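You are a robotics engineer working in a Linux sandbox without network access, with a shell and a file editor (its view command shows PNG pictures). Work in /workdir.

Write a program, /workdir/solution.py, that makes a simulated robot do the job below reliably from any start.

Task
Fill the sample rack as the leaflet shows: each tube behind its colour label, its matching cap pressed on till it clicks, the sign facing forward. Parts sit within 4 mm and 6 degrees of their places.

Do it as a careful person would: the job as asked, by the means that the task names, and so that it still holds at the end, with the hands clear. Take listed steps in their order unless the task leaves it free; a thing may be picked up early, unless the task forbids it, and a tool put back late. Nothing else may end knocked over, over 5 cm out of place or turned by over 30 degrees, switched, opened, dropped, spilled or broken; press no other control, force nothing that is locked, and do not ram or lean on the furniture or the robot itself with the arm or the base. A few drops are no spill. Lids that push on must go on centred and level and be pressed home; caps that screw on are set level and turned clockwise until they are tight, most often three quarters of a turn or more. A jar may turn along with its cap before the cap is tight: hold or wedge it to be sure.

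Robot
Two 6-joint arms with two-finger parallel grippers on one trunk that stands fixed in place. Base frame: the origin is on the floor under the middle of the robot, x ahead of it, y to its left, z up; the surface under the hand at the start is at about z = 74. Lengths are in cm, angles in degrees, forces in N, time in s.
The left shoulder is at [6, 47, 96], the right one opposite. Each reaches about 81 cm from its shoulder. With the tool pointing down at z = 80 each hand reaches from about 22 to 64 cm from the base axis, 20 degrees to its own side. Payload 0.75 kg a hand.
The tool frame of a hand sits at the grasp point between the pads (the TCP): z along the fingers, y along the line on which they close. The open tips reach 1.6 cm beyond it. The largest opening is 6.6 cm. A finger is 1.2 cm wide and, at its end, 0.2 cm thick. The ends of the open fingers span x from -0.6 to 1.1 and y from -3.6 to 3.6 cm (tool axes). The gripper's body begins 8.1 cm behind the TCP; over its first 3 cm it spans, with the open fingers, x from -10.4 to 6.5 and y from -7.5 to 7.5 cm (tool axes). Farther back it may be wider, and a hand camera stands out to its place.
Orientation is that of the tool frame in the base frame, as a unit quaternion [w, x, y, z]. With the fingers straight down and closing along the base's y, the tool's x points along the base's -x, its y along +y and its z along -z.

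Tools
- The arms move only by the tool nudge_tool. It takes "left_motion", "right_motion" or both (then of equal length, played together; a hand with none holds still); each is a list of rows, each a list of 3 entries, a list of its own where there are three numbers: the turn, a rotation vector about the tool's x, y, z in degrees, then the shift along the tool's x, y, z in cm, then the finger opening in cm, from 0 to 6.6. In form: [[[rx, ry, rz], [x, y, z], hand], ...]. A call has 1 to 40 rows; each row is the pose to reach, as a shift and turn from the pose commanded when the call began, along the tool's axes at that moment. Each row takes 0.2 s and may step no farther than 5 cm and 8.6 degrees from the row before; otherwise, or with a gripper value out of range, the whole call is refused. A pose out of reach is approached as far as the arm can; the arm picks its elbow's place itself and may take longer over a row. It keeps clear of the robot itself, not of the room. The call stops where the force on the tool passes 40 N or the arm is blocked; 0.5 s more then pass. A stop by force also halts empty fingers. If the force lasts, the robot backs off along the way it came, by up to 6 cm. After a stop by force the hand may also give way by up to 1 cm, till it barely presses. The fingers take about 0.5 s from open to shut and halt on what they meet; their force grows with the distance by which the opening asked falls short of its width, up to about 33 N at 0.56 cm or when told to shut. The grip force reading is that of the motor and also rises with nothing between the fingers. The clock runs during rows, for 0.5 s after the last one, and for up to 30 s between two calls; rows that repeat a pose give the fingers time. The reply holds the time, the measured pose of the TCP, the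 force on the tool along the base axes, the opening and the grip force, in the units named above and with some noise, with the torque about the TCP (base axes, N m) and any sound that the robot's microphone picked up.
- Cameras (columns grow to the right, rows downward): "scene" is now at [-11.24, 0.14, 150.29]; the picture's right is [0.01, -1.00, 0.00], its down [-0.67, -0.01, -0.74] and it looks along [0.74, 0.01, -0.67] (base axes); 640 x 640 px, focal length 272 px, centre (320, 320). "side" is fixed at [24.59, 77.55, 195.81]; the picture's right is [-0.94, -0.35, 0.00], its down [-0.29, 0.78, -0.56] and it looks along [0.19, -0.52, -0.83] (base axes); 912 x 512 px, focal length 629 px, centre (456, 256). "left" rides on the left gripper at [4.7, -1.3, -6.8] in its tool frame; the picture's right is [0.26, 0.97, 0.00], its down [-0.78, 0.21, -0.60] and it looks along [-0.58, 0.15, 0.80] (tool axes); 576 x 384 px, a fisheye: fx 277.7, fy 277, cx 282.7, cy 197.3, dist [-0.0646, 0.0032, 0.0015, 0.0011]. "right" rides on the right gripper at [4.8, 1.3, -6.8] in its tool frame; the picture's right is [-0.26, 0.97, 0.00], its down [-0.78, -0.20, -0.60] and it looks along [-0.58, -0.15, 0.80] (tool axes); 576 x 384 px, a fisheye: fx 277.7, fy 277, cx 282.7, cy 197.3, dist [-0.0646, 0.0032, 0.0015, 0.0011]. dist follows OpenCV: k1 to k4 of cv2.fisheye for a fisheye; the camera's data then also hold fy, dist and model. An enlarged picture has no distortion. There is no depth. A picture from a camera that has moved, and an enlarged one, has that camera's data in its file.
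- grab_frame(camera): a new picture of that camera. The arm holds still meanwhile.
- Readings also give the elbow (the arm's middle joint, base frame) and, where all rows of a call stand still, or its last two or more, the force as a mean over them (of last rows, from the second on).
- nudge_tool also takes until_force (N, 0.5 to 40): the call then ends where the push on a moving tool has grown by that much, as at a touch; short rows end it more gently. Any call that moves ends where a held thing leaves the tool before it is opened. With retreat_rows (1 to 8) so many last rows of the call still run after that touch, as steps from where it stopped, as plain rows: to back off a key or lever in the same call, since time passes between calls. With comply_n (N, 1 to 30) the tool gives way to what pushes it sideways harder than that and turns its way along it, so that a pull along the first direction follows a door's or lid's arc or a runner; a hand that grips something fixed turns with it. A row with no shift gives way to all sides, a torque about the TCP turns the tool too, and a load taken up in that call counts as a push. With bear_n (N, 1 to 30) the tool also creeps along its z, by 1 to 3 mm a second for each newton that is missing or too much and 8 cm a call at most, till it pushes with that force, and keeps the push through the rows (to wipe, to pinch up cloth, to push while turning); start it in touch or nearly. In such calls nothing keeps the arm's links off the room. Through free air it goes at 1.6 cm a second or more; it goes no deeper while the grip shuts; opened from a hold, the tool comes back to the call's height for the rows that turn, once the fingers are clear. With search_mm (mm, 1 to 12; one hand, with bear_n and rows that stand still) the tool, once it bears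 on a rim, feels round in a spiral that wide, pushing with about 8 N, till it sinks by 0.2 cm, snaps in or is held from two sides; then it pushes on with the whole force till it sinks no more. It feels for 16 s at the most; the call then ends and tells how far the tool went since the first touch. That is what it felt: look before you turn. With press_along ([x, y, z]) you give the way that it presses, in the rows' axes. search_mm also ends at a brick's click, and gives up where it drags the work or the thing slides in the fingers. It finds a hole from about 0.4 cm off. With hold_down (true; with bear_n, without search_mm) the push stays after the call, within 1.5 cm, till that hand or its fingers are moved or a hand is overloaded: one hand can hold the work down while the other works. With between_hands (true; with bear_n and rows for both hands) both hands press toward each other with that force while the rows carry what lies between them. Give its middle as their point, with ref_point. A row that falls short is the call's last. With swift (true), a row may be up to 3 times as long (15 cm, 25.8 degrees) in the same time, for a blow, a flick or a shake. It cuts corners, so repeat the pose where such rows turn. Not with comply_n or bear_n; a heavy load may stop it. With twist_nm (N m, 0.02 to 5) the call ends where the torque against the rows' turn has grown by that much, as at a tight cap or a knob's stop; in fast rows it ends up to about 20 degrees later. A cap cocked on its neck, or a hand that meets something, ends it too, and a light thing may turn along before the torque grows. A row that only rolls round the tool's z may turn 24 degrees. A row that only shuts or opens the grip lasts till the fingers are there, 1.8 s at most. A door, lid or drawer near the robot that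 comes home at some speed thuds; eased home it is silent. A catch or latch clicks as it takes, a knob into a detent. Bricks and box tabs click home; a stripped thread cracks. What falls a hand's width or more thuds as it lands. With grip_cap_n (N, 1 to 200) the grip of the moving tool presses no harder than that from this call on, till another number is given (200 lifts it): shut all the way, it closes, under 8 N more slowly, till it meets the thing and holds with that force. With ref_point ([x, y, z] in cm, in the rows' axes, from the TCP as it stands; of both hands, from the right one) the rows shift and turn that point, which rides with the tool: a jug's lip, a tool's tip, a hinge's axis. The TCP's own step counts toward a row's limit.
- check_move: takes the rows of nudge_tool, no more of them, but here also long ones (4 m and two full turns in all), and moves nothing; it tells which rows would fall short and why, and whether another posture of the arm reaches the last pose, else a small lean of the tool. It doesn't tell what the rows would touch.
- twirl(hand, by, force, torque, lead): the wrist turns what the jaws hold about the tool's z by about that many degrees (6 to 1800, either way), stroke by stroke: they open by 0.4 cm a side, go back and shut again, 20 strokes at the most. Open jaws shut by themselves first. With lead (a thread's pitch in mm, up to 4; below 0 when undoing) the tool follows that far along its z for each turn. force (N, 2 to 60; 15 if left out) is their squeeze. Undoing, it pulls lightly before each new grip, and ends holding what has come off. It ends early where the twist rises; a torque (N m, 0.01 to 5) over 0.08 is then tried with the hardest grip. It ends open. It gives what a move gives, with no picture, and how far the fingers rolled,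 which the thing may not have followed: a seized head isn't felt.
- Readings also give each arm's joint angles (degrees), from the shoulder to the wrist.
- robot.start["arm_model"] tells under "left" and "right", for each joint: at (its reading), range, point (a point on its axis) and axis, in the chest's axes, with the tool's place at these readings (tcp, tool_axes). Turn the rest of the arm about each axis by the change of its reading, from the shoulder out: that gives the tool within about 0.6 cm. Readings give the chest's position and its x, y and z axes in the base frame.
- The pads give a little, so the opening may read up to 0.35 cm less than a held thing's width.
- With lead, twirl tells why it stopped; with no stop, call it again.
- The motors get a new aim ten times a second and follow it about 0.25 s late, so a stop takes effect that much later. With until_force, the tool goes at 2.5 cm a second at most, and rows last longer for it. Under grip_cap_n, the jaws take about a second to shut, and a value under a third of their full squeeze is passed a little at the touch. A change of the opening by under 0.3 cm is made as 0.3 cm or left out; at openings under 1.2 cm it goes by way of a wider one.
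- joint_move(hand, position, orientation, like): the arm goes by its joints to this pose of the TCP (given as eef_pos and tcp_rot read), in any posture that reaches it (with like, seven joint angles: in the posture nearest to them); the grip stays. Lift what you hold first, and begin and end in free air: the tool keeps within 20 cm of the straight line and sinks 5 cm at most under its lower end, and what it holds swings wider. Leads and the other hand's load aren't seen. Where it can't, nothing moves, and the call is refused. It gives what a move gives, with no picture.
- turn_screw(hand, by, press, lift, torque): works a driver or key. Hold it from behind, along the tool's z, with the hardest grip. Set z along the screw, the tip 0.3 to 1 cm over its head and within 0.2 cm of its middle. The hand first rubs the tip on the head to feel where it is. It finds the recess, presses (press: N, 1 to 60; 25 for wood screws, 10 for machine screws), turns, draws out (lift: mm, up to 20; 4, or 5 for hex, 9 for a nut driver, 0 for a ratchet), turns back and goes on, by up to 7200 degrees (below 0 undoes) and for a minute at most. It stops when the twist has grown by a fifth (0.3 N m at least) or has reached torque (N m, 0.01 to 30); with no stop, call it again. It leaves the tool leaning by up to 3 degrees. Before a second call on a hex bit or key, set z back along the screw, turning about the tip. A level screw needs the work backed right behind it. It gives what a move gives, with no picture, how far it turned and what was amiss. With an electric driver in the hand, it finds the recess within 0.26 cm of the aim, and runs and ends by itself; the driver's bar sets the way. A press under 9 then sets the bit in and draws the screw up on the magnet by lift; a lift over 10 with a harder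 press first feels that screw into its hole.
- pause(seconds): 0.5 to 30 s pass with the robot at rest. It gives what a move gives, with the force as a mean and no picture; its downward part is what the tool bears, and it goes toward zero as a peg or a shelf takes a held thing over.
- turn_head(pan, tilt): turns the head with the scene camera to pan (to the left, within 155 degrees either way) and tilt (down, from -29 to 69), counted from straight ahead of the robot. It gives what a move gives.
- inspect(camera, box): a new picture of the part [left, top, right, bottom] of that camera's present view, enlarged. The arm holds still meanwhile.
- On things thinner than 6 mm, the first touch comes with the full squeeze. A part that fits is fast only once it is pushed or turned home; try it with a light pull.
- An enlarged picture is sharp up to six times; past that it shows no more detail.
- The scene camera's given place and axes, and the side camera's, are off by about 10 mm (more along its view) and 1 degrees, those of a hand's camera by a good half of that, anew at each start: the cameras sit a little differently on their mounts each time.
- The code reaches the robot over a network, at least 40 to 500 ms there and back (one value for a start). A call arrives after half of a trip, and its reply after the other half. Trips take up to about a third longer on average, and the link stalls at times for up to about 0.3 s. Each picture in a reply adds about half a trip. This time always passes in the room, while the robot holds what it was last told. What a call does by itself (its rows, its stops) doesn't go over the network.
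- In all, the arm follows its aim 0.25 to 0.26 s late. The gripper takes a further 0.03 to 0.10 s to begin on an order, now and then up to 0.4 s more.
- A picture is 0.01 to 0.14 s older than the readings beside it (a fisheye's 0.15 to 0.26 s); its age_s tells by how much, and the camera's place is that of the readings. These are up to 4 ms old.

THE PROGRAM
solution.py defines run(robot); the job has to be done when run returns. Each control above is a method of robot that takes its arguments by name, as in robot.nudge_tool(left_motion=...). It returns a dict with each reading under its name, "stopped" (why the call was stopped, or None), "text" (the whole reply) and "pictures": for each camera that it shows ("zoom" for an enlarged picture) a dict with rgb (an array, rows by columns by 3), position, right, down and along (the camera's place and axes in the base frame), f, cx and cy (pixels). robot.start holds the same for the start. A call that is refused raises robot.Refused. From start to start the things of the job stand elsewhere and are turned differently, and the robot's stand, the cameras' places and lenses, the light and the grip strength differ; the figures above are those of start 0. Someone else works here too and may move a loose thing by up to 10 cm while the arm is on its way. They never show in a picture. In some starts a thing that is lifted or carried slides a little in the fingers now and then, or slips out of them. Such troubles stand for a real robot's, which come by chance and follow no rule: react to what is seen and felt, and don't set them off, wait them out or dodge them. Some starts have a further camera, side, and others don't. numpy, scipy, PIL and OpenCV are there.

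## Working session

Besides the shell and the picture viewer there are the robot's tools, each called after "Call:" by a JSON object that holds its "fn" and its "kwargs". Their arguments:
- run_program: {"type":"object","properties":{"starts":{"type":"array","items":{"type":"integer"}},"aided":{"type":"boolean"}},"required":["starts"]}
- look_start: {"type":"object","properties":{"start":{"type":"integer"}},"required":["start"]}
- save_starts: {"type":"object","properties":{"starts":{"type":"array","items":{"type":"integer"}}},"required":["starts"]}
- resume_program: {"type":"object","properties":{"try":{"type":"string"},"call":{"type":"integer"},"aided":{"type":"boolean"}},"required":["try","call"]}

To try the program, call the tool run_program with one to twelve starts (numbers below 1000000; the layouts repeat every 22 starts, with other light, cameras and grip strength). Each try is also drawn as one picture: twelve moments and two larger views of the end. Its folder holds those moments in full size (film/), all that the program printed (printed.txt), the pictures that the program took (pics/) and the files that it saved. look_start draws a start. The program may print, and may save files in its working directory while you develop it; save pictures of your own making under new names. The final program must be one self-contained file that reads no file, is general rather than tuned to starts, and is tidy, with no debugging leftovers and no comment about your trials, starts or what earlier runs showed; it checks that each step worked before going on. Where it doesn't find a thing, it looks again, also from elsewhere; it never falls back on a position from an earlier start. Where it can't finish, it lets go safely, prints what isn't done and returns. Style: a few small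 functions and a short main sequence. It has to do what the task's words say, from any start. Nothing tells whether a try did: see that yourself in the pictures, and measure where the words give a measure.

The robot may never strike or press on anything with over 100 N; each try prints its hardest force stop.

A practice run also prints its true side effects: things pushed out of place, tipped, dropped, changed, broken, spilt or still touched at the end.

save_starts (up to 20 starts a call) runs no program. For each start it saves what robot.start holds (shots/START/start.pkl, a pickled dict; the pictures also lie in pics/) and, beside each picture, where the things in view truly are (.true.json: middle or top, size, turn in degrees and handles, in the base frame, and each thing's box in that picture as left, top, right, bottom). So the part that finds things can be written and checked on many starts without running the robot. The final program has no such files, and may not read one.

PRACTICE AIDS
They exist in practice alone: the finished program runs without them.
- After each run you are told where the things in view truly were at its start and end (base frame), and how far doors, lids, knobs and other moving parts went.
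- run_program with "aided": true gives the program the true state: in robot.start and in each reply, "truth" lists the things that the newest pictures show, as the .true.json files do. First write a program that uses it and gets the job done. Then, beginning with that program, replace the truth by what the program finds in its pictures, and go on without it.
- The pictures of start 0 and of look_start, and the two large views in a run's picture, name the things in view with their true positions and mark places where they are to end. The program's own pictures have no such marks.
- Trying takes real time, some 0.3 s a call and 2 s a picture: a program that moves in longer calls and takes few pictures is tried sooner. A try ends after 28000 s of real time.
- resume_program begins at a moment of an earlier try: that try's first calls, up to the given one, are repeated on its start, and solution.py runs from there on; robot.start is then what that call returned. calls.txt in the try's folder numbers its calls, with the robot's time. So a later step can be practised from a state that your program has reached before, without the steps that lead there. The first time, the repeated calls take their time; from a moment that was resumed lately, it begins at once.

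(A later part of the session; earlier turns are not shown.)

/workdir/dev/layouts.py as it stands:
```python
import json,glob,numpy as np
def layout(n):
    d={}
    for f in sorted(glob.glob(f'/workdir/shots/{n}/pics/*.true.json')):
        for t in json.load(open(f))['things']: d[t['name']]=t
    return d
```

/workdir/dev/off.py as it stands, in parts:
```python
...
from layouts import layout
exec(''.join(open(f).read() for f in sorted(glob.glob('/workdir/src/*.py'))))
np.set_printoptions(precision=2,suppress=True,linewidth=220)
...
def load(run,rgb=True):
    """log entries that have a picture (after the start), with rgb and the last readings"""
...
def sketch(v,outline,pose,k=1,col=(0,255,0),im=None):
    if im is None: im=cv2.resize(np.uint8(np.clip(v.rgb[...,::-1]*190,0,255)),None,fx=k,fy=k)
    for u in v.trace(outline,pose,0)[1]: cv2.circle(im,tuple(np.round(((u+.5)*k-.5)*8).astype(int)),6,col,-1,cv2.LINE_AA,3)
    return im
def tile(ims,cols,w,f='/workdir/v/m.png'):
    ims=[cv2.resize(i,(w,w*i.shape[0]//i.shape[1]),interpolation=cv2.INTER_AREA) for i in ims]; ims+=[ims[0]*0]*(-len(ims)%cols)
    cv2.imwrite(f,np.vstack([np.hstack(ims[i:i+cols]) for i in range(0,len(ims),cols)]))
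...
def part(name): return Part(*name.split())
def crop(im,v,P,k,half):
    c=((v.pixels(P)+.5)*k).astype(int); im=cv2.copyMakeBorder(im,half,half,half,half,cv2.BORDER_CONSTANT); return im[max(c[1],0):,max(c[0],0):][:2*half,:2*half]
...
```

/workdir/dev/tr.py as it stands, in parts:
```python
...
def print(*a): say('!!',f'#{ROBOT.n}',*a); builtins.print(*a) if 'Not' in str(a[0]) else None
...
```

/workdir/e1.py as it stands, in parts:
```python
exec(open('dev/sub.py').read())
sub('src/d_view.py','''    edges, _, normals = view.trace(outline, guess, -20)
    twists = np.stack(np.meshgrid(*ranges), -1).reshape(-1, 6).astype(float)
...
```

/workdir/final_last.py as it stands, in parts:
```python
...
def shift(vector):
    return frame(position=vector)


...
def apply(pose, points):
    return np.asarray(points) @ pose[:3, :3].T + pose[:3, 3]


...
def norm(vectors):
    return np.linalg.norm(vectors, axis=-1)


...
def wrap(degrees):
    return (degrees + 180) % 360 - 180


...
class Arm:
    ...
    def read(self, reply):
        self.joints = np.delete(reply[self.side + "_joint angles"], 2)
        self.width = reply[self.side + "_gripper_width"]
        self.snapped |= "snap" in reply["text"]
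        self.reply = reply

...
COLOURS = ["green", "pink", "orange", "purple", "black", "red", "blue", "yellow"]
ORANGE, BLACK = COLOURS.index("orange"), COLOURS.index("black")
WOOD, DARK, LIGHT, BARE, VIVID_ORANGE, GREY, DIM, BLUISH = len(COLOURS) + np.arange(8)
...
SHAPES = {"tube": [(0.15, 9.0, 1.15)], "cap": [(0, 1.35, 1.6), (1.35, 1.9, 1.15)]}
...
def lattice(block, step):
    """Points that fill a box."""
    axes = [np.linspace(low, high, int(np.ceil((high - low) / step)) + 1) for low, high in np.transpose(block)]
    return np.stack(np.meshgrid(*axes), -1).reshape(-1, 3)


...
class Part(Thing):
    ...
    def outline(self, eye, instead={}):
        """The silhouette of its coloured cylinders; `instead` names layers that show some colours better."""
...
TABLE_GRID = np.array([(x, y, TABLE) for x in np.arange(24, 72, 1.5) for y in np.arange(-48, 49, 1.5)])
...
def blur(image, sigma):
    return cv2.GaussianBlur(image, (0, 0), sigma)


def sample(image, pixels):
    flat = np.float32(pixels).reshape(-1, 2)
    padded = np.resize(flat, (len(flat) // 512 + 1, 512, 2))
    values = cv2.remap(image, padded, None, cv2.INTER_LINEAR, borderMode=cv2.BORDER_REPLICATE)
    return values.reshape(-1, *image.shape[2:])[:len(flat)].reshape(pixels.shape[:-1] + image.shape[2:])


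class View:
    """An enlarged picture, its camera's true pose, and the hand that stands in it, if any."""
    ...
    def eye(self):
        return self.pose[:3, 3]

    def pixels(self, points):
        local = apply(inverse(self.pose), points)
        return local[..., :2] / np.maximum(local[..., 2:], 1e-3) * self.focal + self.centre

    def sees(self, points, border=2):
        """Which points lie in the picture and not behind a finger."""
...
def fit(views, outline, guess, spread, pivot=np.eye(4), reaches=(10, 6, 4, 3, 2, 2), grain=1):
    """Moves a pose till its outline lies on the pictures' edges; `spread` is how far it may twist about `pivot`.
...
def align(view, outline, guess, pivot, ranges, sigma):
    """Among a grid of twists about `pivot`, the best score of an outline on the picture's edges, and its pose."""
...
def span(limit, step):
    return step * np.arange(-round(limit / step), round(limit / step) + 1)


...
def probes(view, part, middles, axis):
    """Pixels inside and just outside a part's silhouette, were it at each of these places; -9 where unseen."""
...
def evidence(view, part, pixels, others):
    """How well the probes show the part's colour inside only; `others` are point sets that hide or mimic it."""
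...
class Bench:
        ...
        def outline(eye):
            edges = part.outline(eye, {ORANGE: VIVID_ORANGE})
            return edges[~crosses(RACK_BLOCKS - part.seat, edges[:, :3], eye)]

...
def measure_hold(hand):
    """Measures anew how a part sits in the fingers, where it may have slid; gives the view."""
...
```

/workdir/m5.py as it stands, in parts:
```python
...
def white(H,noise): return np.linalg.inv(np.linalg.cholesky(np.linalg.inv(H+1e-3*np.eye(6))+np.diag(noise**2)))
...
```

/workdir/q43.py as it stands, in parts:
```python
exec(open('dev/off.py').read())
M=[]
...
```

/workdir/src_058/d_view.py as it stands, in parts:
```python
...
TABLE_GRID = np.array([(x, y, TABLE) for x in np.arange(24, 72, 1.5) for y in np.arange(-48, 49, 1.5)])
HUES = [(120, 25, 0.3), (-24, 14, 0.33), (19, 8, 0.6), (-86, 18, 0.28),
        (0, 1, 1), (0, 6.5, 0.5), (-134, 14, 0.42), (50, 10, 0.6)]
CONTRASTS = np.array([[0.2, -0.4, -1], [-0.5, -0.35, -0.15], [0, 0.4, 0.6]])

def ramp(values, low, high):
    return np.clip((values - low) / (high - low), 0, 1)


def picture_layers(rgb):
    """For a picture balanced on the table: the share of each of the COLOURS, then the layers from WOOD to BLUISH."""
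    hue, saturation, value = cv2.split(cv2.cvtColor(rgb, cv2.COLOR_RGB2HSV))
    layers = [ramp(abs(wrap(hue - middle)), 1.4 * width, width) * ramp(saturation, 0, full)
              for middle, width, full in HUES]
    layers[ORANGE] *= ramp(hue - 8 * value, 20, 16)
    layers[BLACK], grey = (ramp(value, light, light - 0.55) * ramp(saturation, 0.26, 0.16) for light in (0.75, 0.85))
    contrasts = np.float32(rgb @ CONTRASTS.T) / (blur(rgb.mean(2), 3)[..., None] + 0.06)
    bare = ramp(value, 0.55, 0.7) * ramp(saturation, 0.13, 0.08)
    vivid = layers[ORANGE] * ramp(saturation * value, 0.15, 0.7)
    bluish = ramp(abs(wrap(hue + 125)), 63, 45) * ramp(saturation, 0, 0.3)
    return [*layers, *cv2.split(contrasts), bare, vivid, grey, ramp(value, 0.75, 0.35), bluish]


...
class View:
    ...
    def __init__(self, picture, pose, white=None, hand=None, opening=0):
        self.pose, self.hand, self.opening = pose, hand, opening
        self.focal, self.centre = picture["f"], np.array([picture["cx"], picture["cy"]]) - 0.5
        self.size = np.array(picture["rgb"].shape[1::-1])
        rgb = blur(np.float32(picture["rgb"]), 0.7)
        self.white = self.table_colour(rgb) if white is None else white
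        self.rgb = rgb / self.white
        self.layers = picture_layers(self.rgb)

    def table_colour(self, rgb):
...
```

View /workdir/v/m.png

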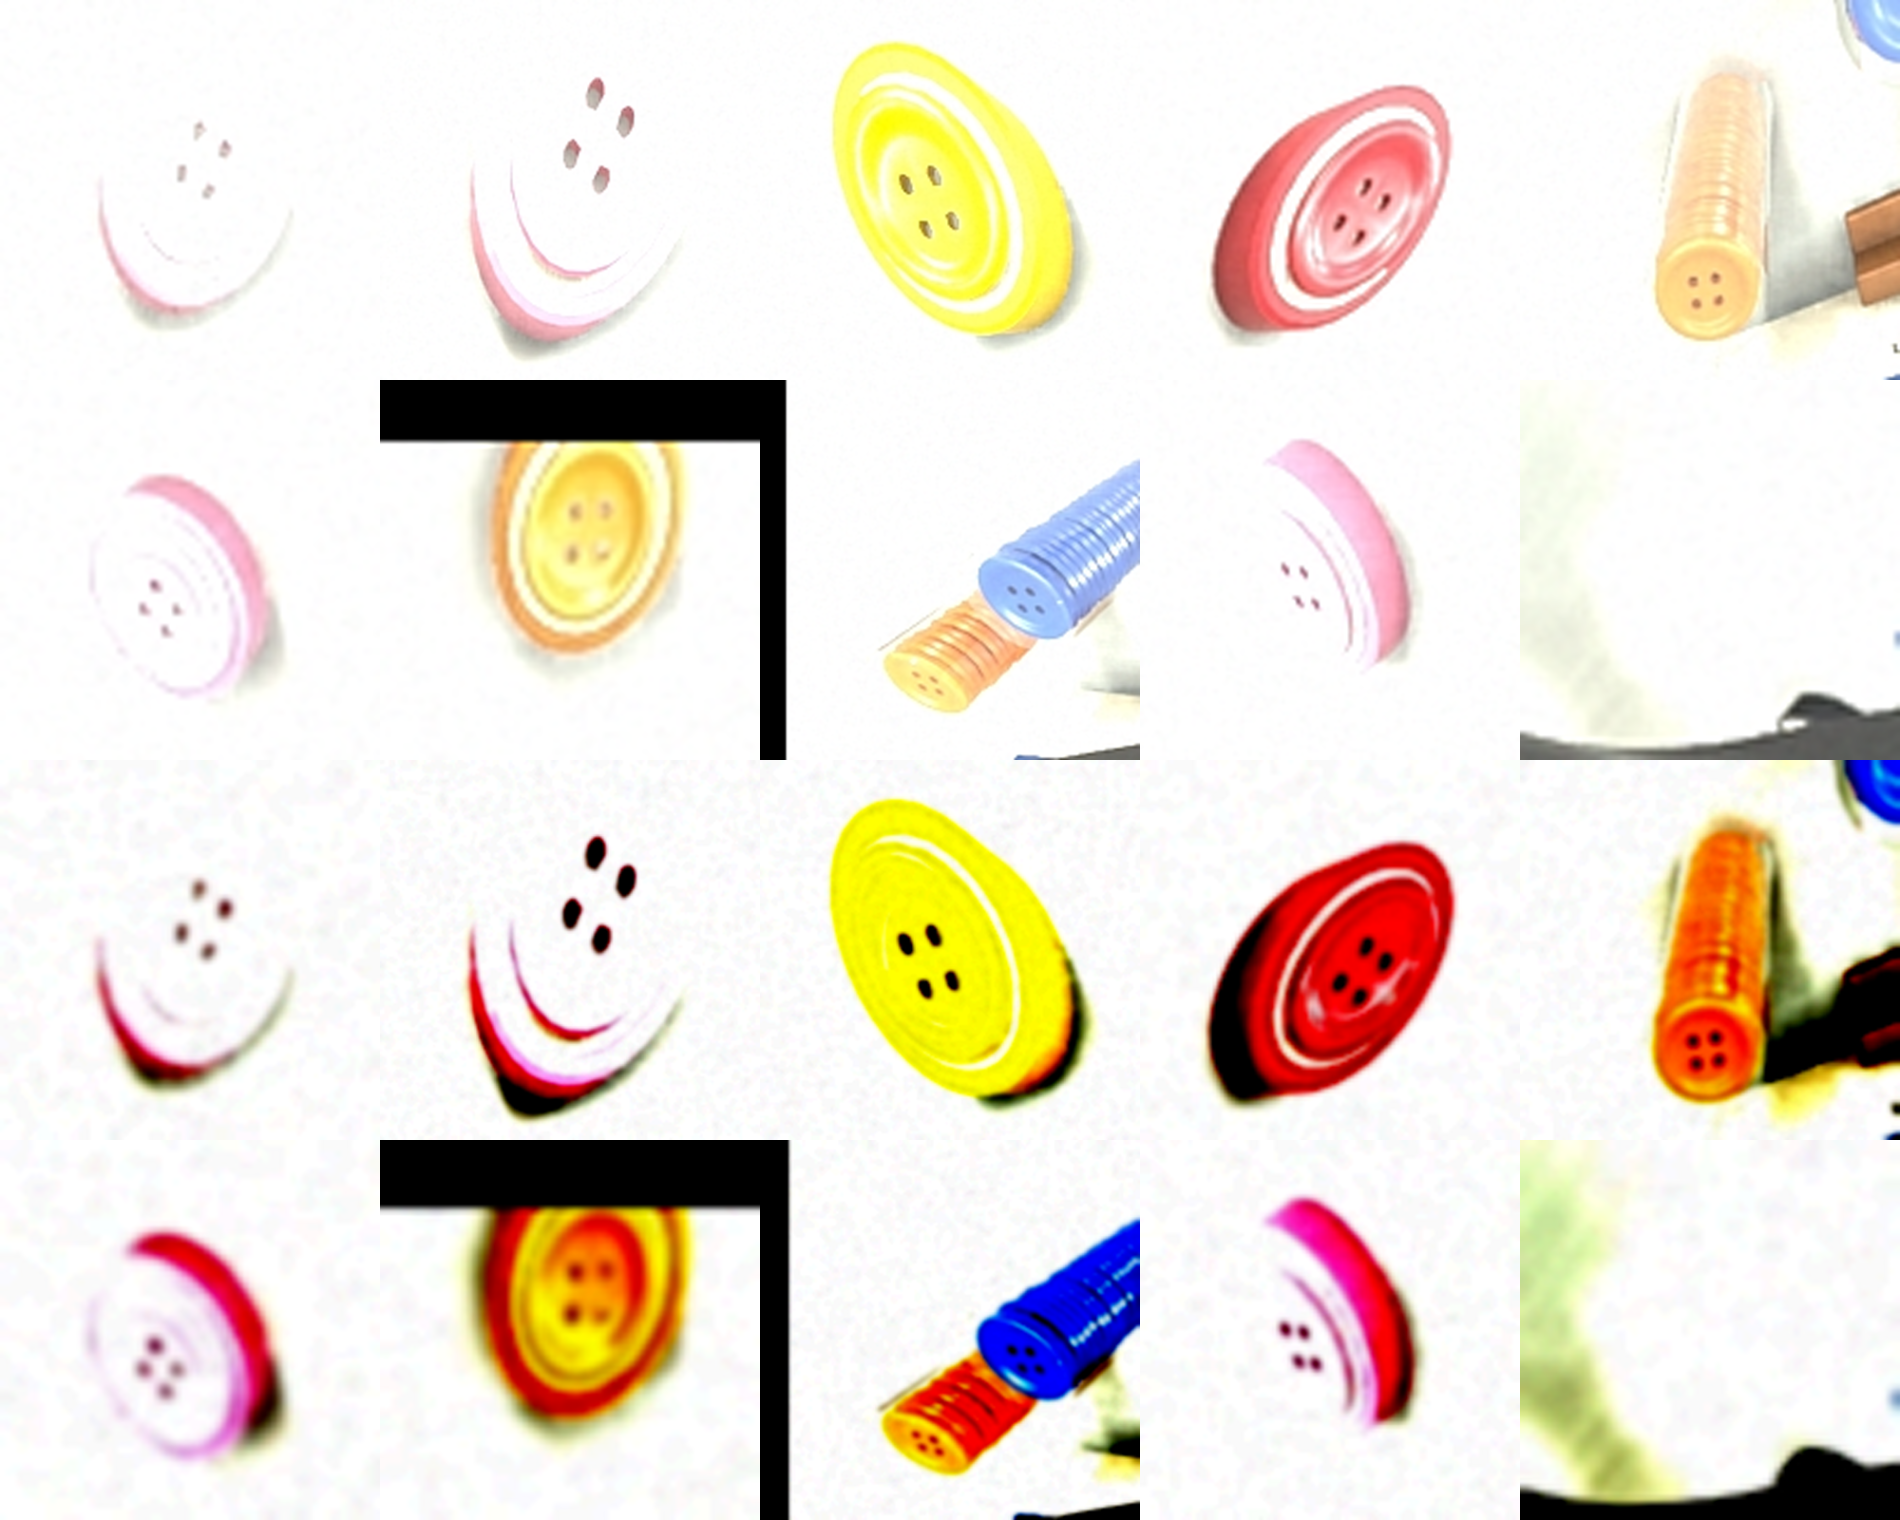

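```bash
cd /workdir && cat > t6.py <<'E'
import sys,os
src=sys.argv[1]
exec(open('dev/off.py').read().replace('/workdir/src/','/workdir/'+src+'/'))
from multiprocessing import Pool
cv2.setNumThreads(1)
LEVELS=[None,225,250,290,350,420]
def job(run):
    rng=np.random.default_rng(1); out=[]
    for p in load(run,False)[1]:
        if not p['note'] or p['note'][0] not in('locate','hold'): continue
        if rng.random()>(.6 if p['note'][0]=='locate' else .3): continue
        raw=cv2.imread(p['file'])[...,::-1]; pose,white,hand,opening=p['view']; q=part(p['note'][1]); true=p['note'][-1]
        start=shift(np.r_[rng.normal(0,.4,2),0])@true
        for lv in LEVELS:
            g=lv/white.mean() if lv else 1
            v=View({**p['pic'],'rgb':np.uint8(np.clip(raw*g,0,254))},pose,np.minimum(white*g,254).astype(np.float32),hand,opening)
            if p['note'][0]=='locate':
                o=lambda eye:q.outline(eye,{BLACK:GREY} if q.kind=='tube' else {})
                guess=align(v,o,start,np.eye(4),[0,0,0,span(2.5,.25),span(2.5,.25),0],3)[1]
                f,s,_=fit([v],o,guess,[0,0,0,1,1,0],reaches=(6,4,3,2,2),grain=2)
                m=apply(true,lattice([(-1.5,-1.5,q.height/2),(1.5,1.5,q.height/2)],.5))
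                out.append(('locate',q.name,lv,norm((f-true)[:3,3]),s,evidence(v,q,probes(v,q,m,Z),[]).max()))
            else:
                h=types.SimpleNamespace(load=q,look=lambda:v,pose=hand,first_hold=p['note'][2],hold=None); got={}
                globals()['trace']=lambda *a:got.update(s=a[3])
                measure_hold(h); out.append(('hold',q.name,lv,norm((h.hold-p['note'][2])[:3,3]),got['s'],0))
    return out
runs=[os.path.basename(d) for d in sorted(glob.glob('runs/054_start*'))][:int(sys.argv[2])]
with Pool(os.cpu_count()) as P: R=sum(P.map(job,runs),[])
for kind in('locate','hold'):
  print(kind,'err90 / sup10 / shown10 at',LEVELS)
  for k in SHAPES:
    for c in COLOURS:
        row=[np.array([r[3:] for r in R if r[:3]==(kind,f'{c} {k}',lv)]) for lv in LEVELS]
        if len(row[0]): print(f'{c+" "+k:12}{len(row[0]):3}',*[f"| {np.percentile(a[:,0],90):4.2f} {np.percentile(a[:,1],10):4.2f}"+(f" {np.percentile(a[:,2],10):4.1f}" if kind=='locate' else '') for a in row])
E
nproc; time OMP_NUM_THREADS=1 OPENBLAS_NUM_THREADS=1 timeout 560 python t6.py src_058 8
```

```text
2
locate err90 / sup10 / shown10 at [None, 225, 250, 290, 350, 420]
green tube    7 | 0.00 0.71  0.8 | 0.01 0.70  0.8 | 0.15 0.46  0.8 | 0.72 0.30  0.7 | 0.70 0.33  0.7 | 2.91 0.20 -0.0
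pink tube    14 | 0.00 0.68  1.0 | 0.03 0.71  1.0 | 0.07 0.65  0.9 | 2.70 0.15 -0.0 | 2.27 0.00 -0.6 | 2.68 0.00 -0.9
orange tube  17 | 0.00 0.81  0.8 | 0.02 0.82  0.7 | 0.06 0.74  0.6 | 1.39 0.12  0.0 | 3.83 0.03 -0.1 | 3.10 0.00 -0.4
purple tube  10 | 0.04 0.71  0.6 | 0.04 0.71  0.6 | 0.16 0.52  0.6 | 2.69 0.33  0.3 | 2.82 0.25  0.2 | 3.40 0.12 -0.4
black tube    4 | 0.00 0.50 -0.1 | 0.00 0.50 -0.1 | 0.01 0.51 -0.1 | 0.06 0.43 -0.1 | 2.40 0.27 -0.6 | 3.00 0.02 -0.9
red tube     11 | 0.00 0.75  0.8 | 0.00 0.75  0.8 | 0.05 0.72  0.9 | 2.75 0.25  0.4 | 3.68 0.22  0.0 | 3.93 0.03 -0.4
blue tube    15 | 0.00 0.78  0.7 | 0.00 0.78  0.7 | 0.18 0.57  0.7 | 0.76 0.39  0.5 | 1.74 0.35  0.4 | 3.01 0.07 -0.5
yellow tube   9 | 0.00 0.88  0.9 | 0.01 0.86  0.9 | 0.04 0.84  0.9 | 0.05 0.78  0.9 | 0.09 0.61  0.7 | 0.66 0.38  0.2
green cap    17 | 0.00 1.00  1.0 | 0.00 1.00  1.0 | 0.01 1.00  1.0 | 0.03 1.00  0.9 | 0.03 1.00  0.9 | 0.03 1.00  0.9
pink cap      9 | 0.00 1.00  1.0 | 0.01 0.99  0.6 | 0.04 0.85  0.4 | 0.09 0.57 -0.1 | 0.43 0.37 -0.7 | 1.25 0.05 -0.9
orange cap    4 | 0.00 1.00  1.0 | 0.00 1.00  0.9 | 0.01 0.92  0.5 | 0.08 0.59  0.1 | 0.17 0.31  0.0 | 2.57 0.00 -0.1
purple cap    7 | 0.00 1.00  1.0 | 0.00 1.00  1.0 | 0.01 1.00  1.0 | 0.07 0.96  1.0 | 0.06 0.96  1.0 | 0.06 0.89  0.6
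black cap    13 | 0.00 0.90  0.8 | 0.01 0.90  0.8 | 0.02 0.90  0.8 | 0.06 0.83  0.6 | 0.07 0.77  0.4 | 0.08 0.72  0.1
red cap       5 | 0.00 1.00  1.0 | 0.00 1.00  1.0 | 0.01 1.00  1.0 | 0.04 0.95  0.9 | 0.05 0.79  0.8 | 0.05 0.70  0.7
blue cap      9 | 0.00 1.00  1.0 | 0.00 1.00  1.0 | 0.02 1.00  1.0 | 0.04 1.00  1.0 | 0.04 1.00  1.0 | 0.05 0.97  0.5
yellow cap   18 | 0.00 1.00  1.0 | 0.00 1.00  1.0 | 0.01 1.00  1.0 | 0.02 1.00  1.0 | 0.03 0.99  0.9 | 0.06 0.87  0.8
hold err90 / sup10 / shown10 at [None, 225, 250, 290, 350, 420]
green tube    1 | 0.00 0.80 | 0.00 0.80 | 0.00 0.57 | 0.00 0.33 | 0.00 0.36 | 0.00 0.33
orange tube   4 | 0.00 0.89 | 0.00 0.89 | 0.00 0.89 | 0.00 0.72 | 0.00 0.29 | 0.00 0.12
purple tube   6 | 0.00 0.69 | 0.00 0.69 | 0.00 0.67 | 0.00 0.32 | 0.00 0.28 | 0.00 0.24
black tube    1 | 0.00 0.88 | 0.00 0.88 | 0.00 0.88 | 0.00 0.65 | 0.00 0.20 | 0.00 0.10
red tube      1 | 0.00 0.78 | 0.00 0.80 | 0.00 0.81 | 1.04 0.63 | 0.00 0.22 | 0.00 0.11
blue tube     7 | 0.00 0.72 | 0.00 0.72 | 0.00 0.61 | 0.00 0.57 | 0.00 0.49 | 0.00 0.24
yellow tube   2 | 0.00 0.82 | 0.00 0.84 | 0.00 0.77 | 0.00 0.87 | 0.00 0.89 | 0.00 0.71
green cap     8 | 0.05 0.93 | 0.05 0.93 | 0.07 0.93 | 0.10 0.93 | 0.07 0.93 | 0.07 0.95
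pink cap      5 | 0.03 0.94 | 0.04 0.94 | 0.06 0.84 | 0.17 0.55 | 0.14 0.49 | 0.13 0.43
orange cap    4 | 0.07 0.90 | 0.07 0.90 | 0.07 0.90 | 0.07 0.62 | 0.05 0.54 | 0.13 0.46
purple cap    4 | 0.02 0.94 | 0.02 0.94 | 0.06 0.95 | 0.14 0.92 | 0.13 0.92 | 0.11 0.92
black cap     8 | 0.04 0.62 | 0.04 0.62 | 0.04 0.61 | 0.06 0.40 | 0.05 0.40 | 0.06 0.37
red cap       2 | 0.02 0.88 | 0.02 0.88 | 0.02 0.88 | 0.09 0.88 | 0.08 0.88 | 0.12 0.90
blue cap      5 | 0.04 0.93 | 0.04 0.93 | 0.05 0.93 | 0.09 0.91 | 0.09 0.91 | 0.09 0.88
yellow cap    7 | 0.03 0.86 | 0.04 0.86 | 0.09 0.86 | 0.08 0.84 | 0.13 0.84 | 0.18 0.82
real	0m39.701s
user	1m15.913s
sys	0m0.805s
```

```bash
cd /workdir && python - <<'E'
f='src/d_view.py'; s=open(f).read()
old=s[s.index('HUES = ['):s.index('CONTRASTS =')]
new='''# For each colour: its hue, how far that varies, its full saturation, and how far glare shifts the hue.
HUES = [(120, 25, 0.3, 0), (-24, 14, 0.33, -25), (19, 8, 0.6, 28), (-86, 18, 0.28, 10),
        (0, 1, 1, 0), (0, 6.5, 0.5, 0), (-134, 14, 0.42, -25), (50, 10, 0.6, 0)]
'''
s=s.replace(old,new)
old=s[s.index('def picture_layers'):s.index('    layers[BLACK], grey')]
new='''def picture_layers(rgb, glare):
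    """For a picture balanced on the table: the share of each of the COLOURS, then the layers from WOOD to BLUISH."""
    hue, saturation, value = cv2.split(cv2.cvtColor(rgb, cv2.COLOR_RGB2HSV))
    layers = [ramp(abs(wrap(hue - middle - glare * drift / 2)) - glare * abs(drift) / 2, 1.4 * width, width)
              * ramp(saturation, 0, full * (1 - 0.7 * glare)) for middle, width, full, drift in HUES]
    layers[ORANGE] *= ramp(hue - 8 * value - 30 * glare, 20, 16)
'''
s=s.replace(old,new)
s=s.replace('''        self.rgb = rgb / self.white
        self.layers = picture_layers(self.rgb)
''','''        self.dazzled, self.rgb = self.white.max() > 245, np.minimum(rgb / self.white, 255 / self.white.max())
        self.layers = picture_layers(self.rgb, self.dazzled * ramp(rgb.max(2), 215, 245))
''')
open(f,'w').write(s)
E
time OMP_NUM_THREADS=1 OPENBLAS_NUM_THREADS=1 timeout 560 python t6.py src 8
```

```text
locate err90 / sup10 / shown10 at [None, 225, 250, 290, 350, 420]
green tube    7 | 0.00 0.71  0.8 | 0.01 0.70  0.8 | 0.14 0.47  0.8 | 0.59 0.32  0.7 | 1.82 0.29  0.8 | 2.80 0.23  0.2
pink tube    14 | 0.00 0.68  1.0 | 0.03 0.71  1.0 | 0.09 0.70  1.0 | 2.68 0.22  0.3 | 2.20 0.16 -0.5 | 2.65 0.01 -0.9
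orange tube  17 | 0.00 0.81  0.8 | 0.02 0.82  0.7 | 0.11 0.84  0.9 | 0.46 0.64  0.6 | 1.50 0.33  0.3 | 3.69 0.07 -0.3
purple tube  10 | 0.04 0.71  0.6 | 0.04 0.71  0.6 | 0.15 0.52  0.6 | 2.69 0.31  0.4 | 2.43 0.30  0.4 | 2.39 0.25  0.4
black tube    4 | 0.00 0.50 -0.1 | 0.00 0.50 -0.1 | 0.01 0.51 -0.1 | 0.06 0.43 -0.1 | 2.40 0.27 -0.6 | 3.00 0.02 -0.9
red tube     11 | 0.00 0.75  0.8 | 0.00 0.75  0.8 | 0.04 0.73  0.9 | 2.63 0.30  0.4 | 3.66 0.18  0.1 | 3.93 0.03 -0.4
blue tube    15 | 0.00 0.78  0.7 | 0.00 0.78  0.7 | 0.18 0.57  0.7 | 0.75 0.41  0.5 | 1.43 0.37  0.6 | 2.88 0.32  0.2
yellow tube   9 | 0.00 0.88  0.9 | 0.01 0.87  0.9 | 0.09 0.83  0.9 | 0.11 0.60  0.4 | 0.30 0.64  0.8 | 0.67 0.57  0.7
green cap    17 | 0.00 1.00  1.0 | 0.00 1.00  1.0 | 0.01 1.00  1.0 | 0.03 1.00  1.0 | 0.03 1.00  1.0 | 0.03 1.00  1.0
pink cap      9 | 0.00 1.00  1.0 | 0.02 0.99  0.6 | 0.05 0.92  0.9 | 0.10 0.75  0.4 | 0.06 0.57 -0.4 | 1.31 0.06 -0.7
orange cap    4 | 0.00 1.00  1.0 | 0.00 1.00  0.9 | 0.03 1.00  1.0 | 0.10 0.76  0.7 | 0.17 0.63  0.9 | 0.19 0.59  0.2
purple cap    7 | 0.00 1.00  1.0 | 0.00 1.00  1.0 | 0.01 1.00  1.0 | 0.07 0.97  1.0 | 0.06 0.95  1.0 | 0.05 0.97  0.9
black cap    13 | 0.00 0.90  0.8 | 0.01 0.90  0.8 | 0.02 0.90  0.8 | 0.06 0.83  0.6 | 0.07 0.77  0.4 | 0.08 0.72  0.1
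red cap       5 | 0.00 1.00  1.0 | 0.00 1.00  1.0 | 0.02 1.00  0.9 | 0.04 0.95  0.9 | 0.04 0.82  0.8 | 0.05 0.70  0.7
blue cap      9 | 0.00 1.00  1.0 | 0.00 1.00  1.0 | 0.02 1.00  1.0 | 0.05 1.00  1.0 | 0.05 1.00  1.0 | 0.03 1.00  1.0
yellow cap   18 | 0.00 1.00  1.0 | 0.00 1.00  1.0 | 0.04 1.00  1.0 | 0.11 0.62  0.6 | 0.20 0.56  0.7 | 0.12 0.74  1.0
hold err90 / sup10 / shown10 at [None, 225, 250, 290, 350, 420]
green tube    1 | 0.00 0.80 | 0.00 0.80 | 0.00 0.57 | 0.00 0.33 | 0.00 0.33 | 0.00 0.33
orange tube   4 | 0.00 0.89 | 0.00 0.89 | 0.00 0.91 | 0.29 0.62 | 0.00 0.67 | 0.00 0.54
purple tube   6 | 0.00 0.69 | 0.00 0.69 | 0.00 0.67 | 0.00 0.32 | 0.69 0.41 | 0.00 0.38
black tube    1 | 0.00 0.88 | 0.00 0.88 | 0.00 0.88 | 0.00 0.65 | 0.00 0.20 | 0.00 0.10
red tube      1 | 0.00 0.78 | 0.00 0.80 | 0.00 0.83 | 0.00 0.72 | 0.00 0.33 | 0.00 0.11
blue tube     7 | 0.00 0.72 | 0.00 0.72 | 0.00 0.58 | 0.00 0.60 | 0.00 0.55 | 0.45 0.51
yellow tube   2 | 0.00 0.82 | 0.00 0.84 | 0.00 0.82 | 0.00 0.66 | 0.00 0.72 | 0.00 0.82
green cap     8 | 0.05 0.93 | 0.05 0.93 | 0.06 0.93 | 0.10 0.93 | 0.07 0.93 | 0.07 0.95
pink cap      5 | 0.03 0.94 | 0.04 0.94 | 0.04 0.94 | 0.17 0.84 | 0.14 0.59 | 0.11 0.49
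orange cap    4 | 0.07 0.90 | 0.07 0.90 | 0.05 0.93 | 0.11 0.69 | 0.10 0.88 | 0.09 0.80
purple cap    4 | 0.02 0.94 | 0.02 0.94 | 0.06 0.95 | 0.14 0.92 | 0.14 0.92 | 0.12 0.92
black cap     8 | 0.04 0.62 | 0.04 0.62 | 0.04 0.61 | 0.06 0.40 | 0.05 0.40 | 0.06 0.37
red cap       2 | 0.02 0.88 | 0.02 0.88 | 0.01 0.88 | 0.09 0.88 | 0.08 0.88 | 0.10 0.88
blue cap      5 | 0.04 0.93 | 0.04 0.93 | 0.05 0.93 | 0.09 0.91 | 0.08 0.93 | 0.05 0.93
yellow cap    7 | 0.03 0.86 | 0.04 0.86 | 0.09 0.88 | 0.12 0.88 | 0.08 0.86 | 0.08 0.75
real	0m52.334s
user	1m40.238s
sys	0m0.731s
```

```bash
cd /workdir && cat > t7.py <<'E'
exec(open('dev/off.py').read())
ims=[]; LV=int(sys.argv[1])
for run in [os.path.basename(d) for os in [__import__('os')] for d in sorted(glob.glob('runs/054_start*'))][:10]:
    for p in load(run,False)[1]:
        if not p['note'] or p['note'][0]!='locate' or 'tube' not in p['note'][1] or len(ims)>=48: continue
        raw=cv2.imread(p['file'])[...,::-1]; pose,white,hand,opening=p['view']; q=part(p['note'][1]); true=p['note'][-1]
        g=LV/white.mean(); hot=np.uint8(np.clip(raw*g,0,254))
        v=View({**p['pic'],'rgb':hot},pose,np.minimum(white*g,254).astype(np.float32),hand,opening)
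        o=lambda eye:q.outline(eye,{BLACK:GREY})
        guess=align(v,o,true,np.eye(4),[0,0,0,span(2.5,.25),span(2.5,.25),0],3)[1]
        f,s,_=fit([v],o,guess,[0,0,0,1,1,0],reaches=(6,4,3,2,2),grain=2)
        if norm((f-true)[:3,3])>.3:
            c=apply(true,4.5*Z); L=np.uint8(np.dstack([v.layers[GREY if q.layer==BLACK else q.layer]]*3)*255)
            ims+=[crop(i,v,c,1,110) for i in (raw[...,::-1].copy(),sketch(v,o,f,im=hot[...,::-1].copy()),L)]
tile(ims,9,220)
E
timeout 300 python t7.py 300
```

```text
(no output)
```

View /workdir/v/m.png

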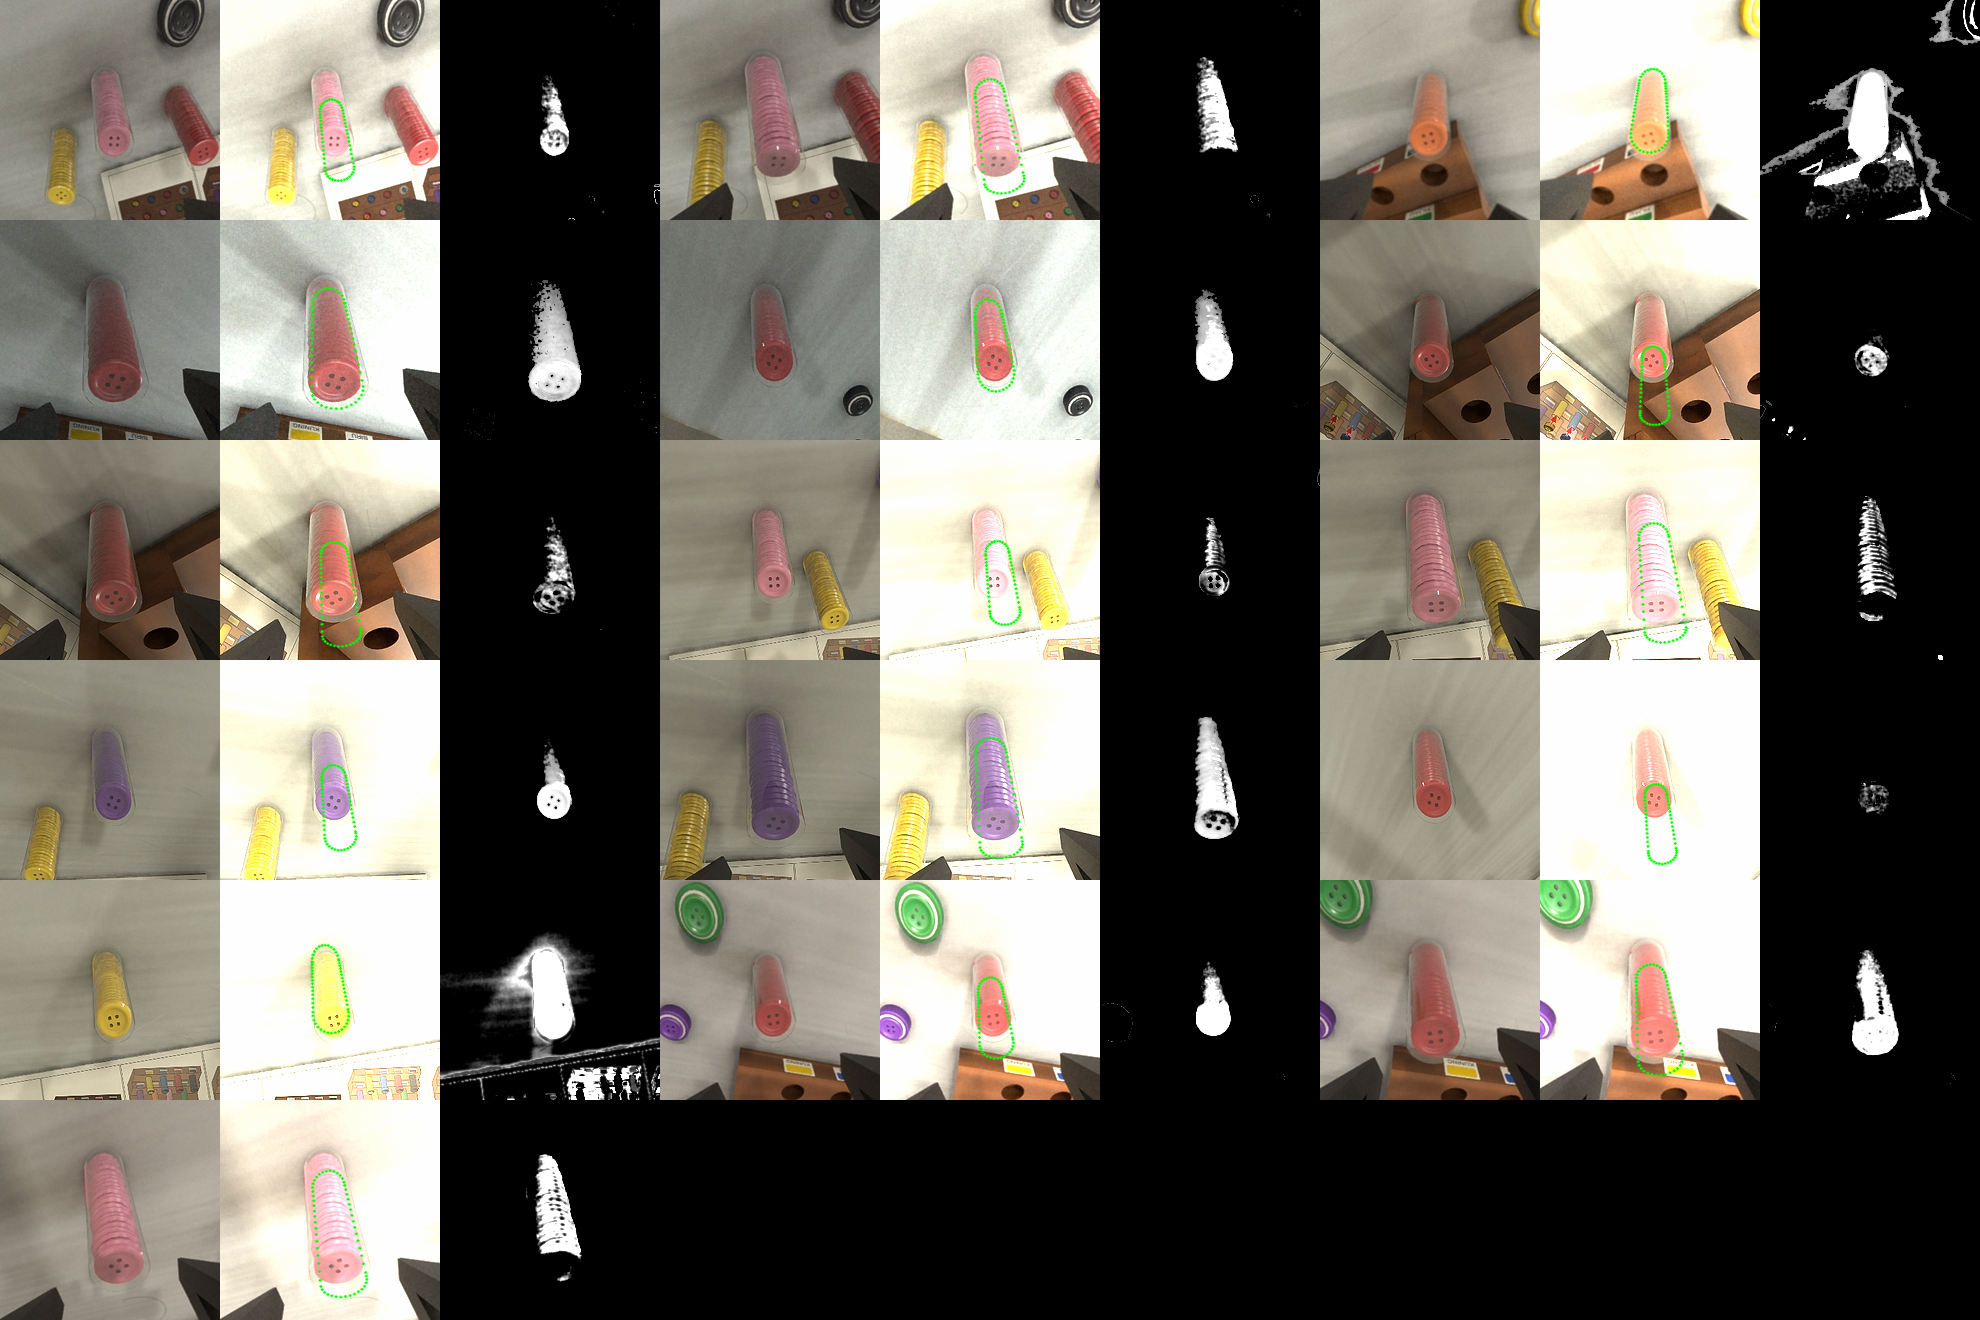

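```bash
cd /workdir && cat > t8.py <<'E'
exec(open('dev/off.py').read())
import os
R={}
for d in sorted(glob.glob('runs/05[0-4]_start*')+glob.glob('runs/03[6-9]_start*')):
    if not os.path.exists(d+'/log.pkl'): continue
    try: ps=[p for p in load(d,False)[1] if p['view'] and p['camera'] in('left','right')]
    except Exception as e: continue
    for side in('left','right'):
        p=next((p for p in ps if p['camera']==side),None)
        if p is None or p['n']>20: continue
        raw=cv2.imread(p['file'])[...,::-1]; pose,white,hand,opening=p['view']; true=white/white.mean()
        v=View({**p['pic'],'rgb':raw},pose,white,hand,opening)
        tips=apply(hand,np.array([(x,s*(3.3+y),z) for s in(-1,1) for x,y,z in[(.9,.4,0),(1.1,.6,-.7),(1.3,.9,-1.4),(0,0,0),(0,0,-1),(-.5,0,-2),(1,0,-2)]]))
        for lv in(270,350,420):
            rgb=blur(np.float32(np.clip(raw*(lv/white.mean()),0,254)),.7)
            def ch(c): return np.median(c/c.mean(1,keepdims=True),0) if len(c) else np.ones(3)
            col=sample(rgb,v.pixels(TABLE_GRID[v.sees(TABLE_GRID)])); un=col[col.max(1)<240]; un=un[np.argsort(un.min(1))]
            a=rgb.reshape(-1,3); ok=(a.max(1)<240)
            est={'none':np.ones(3),'pale':ch(a[ok&(a.min(1)>170)]),'grid':ch(un[len(un)//2:]),'tips':ch(sample(rgb,v.pixels(tips))),'all':ch(a[ok&(a.min(1)>25)]),'dark':ch(a[(a.max(1)<130)&(a.min(1)>25)])}
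            for k,e in est.items(): R.setdefault((lv,k),[]).append(np.log(e/true))
        R.setdefault((0,'level'),[]).append(np.log(np.median(sample(blur(np.float32(raw),1),v.pixels(tips)),0)/white))
for k,v in R.items():
    v=np.array(v); print(k,len(v),np.round(v.mean(0),3).tolist(),np.round(v.std(0),3).tolist(),np.round(abs(v-v.mean(0)).max(),3))
E
timeout 500 python t8.py
```

```text
(270, 'none') 173 [-0.039, -0.016, 0.058] [0.03, 0.009, 0.033] 0.108
(270, 'pale') 173 [0.0020000000949949026, 0.003000000026077032, -0.004999999888241291] [0.007000000216066837, 0.0020000000949949026, 0.008999999612569809] 0.053
(270, 'grid') 173 [0.003000000026077032, 0.0010000000474974513, -0.007000000216066837] [0.004000000189989805, 0.004000000189989805, 0.006000000052154064] 0.032
(270, 'tips') 173 [0.032999999821186066, -0.0010000000474974513, -0.035999998450279236] [0.012000000104308128, 0.004000000189989805, 0.01600000075995922] 0.046
(270, 'all') 173 [0.03099999949336052, -0.0010000000474974513, -0.035999998450279236] [0.008999999612569809, 0.003000000026077032, 0.012000000104308128] 0.033
(270, 'dark') 173 [0.03799999877810478, -0.0020000000949949026, -0.04500000178813934] [0.008999999612569809, 0.003000000026077032, 0.012000000104308128] 0.03
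(350, 'none') 173 [-0.039, -0.016, 0.058] [0.03, 0.009, 0.033] 0.108
(350, 'pale') 173 [0.0020000000949949026, -0.004000000189989805, 0.0010000000474974513] [0.008999999612569809, 0.004000000189989805, 0.010999999940395355] 0.051
(350, 'grid') 173 [-0.004999999888241291, -0.01600000075995922, 0.003000000026077032] [0.03799999877810478, 0.04500000178813934, 0.06300000101327896] 0.27
(350, 'tips') 173 [0.03200000151991844, -0.003000000026077032, -0.035999998450279236] [0.013000000268220901, 0.004999999888241291, 0.017000000923871994] 0.069
(350, 'all') 173 [0.035999998450279236, -0.003000000026077032, -0.041999999433755875] [0.008999999612569809, 0.003000000026077032, 0.012000000104308128] 0.033
(350, 'dark') 173 [0.0430000014603138, -0.0, -0.052000001072883606] [0.010999999940395355, 0.003000000026077032, 0.014999999664723873] 0.041
(420, 'none') 173 [-0.039, -0.016, 0.058] [0.03, 0.009, 0.033] 0.108
(420, 'pale') 173 [0.004000000189989805, -0.00800000037997961, 0.004000000189989805] [0.006000000052154064, 0.0020000000949949026, 0.007000000216066837] 0.057
(420, 'grid') 173 [-0.0010000000474974513, -0.020999999716877937, 0.007000000216066837] [0.04399999976158142, 0.0560000017285347, 0.0729999989271164] 0.377
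(420, 'tips') 173 [0.03200000151991844, -0.003000000026077032, -0.03500000014901161] [0.014000000432133675, 0.004999999888241291, 0.01899999938905239] 0.104
(420, 'all') 173 [0.035999998450279236, -0.003000000026077032, -0.041999999433755875] [0.008999999612569809, 0.003000000026077032, 0.012000000104308128] 0.032
(420, 'dark') 173 [0.04800000041723251, 0.0010000000474974513, -0.057999998331069946] [0.010999999940395355, 0.003000000026077032, 0.017000000923871994] 0.046
(0, 'level') 173 [-1.3200000524520874, -1.3569999933242798, -1.3940000534057617] [0.19599999487400055, 0.19900000095367432, 0.20800000429153442] 0.96
```

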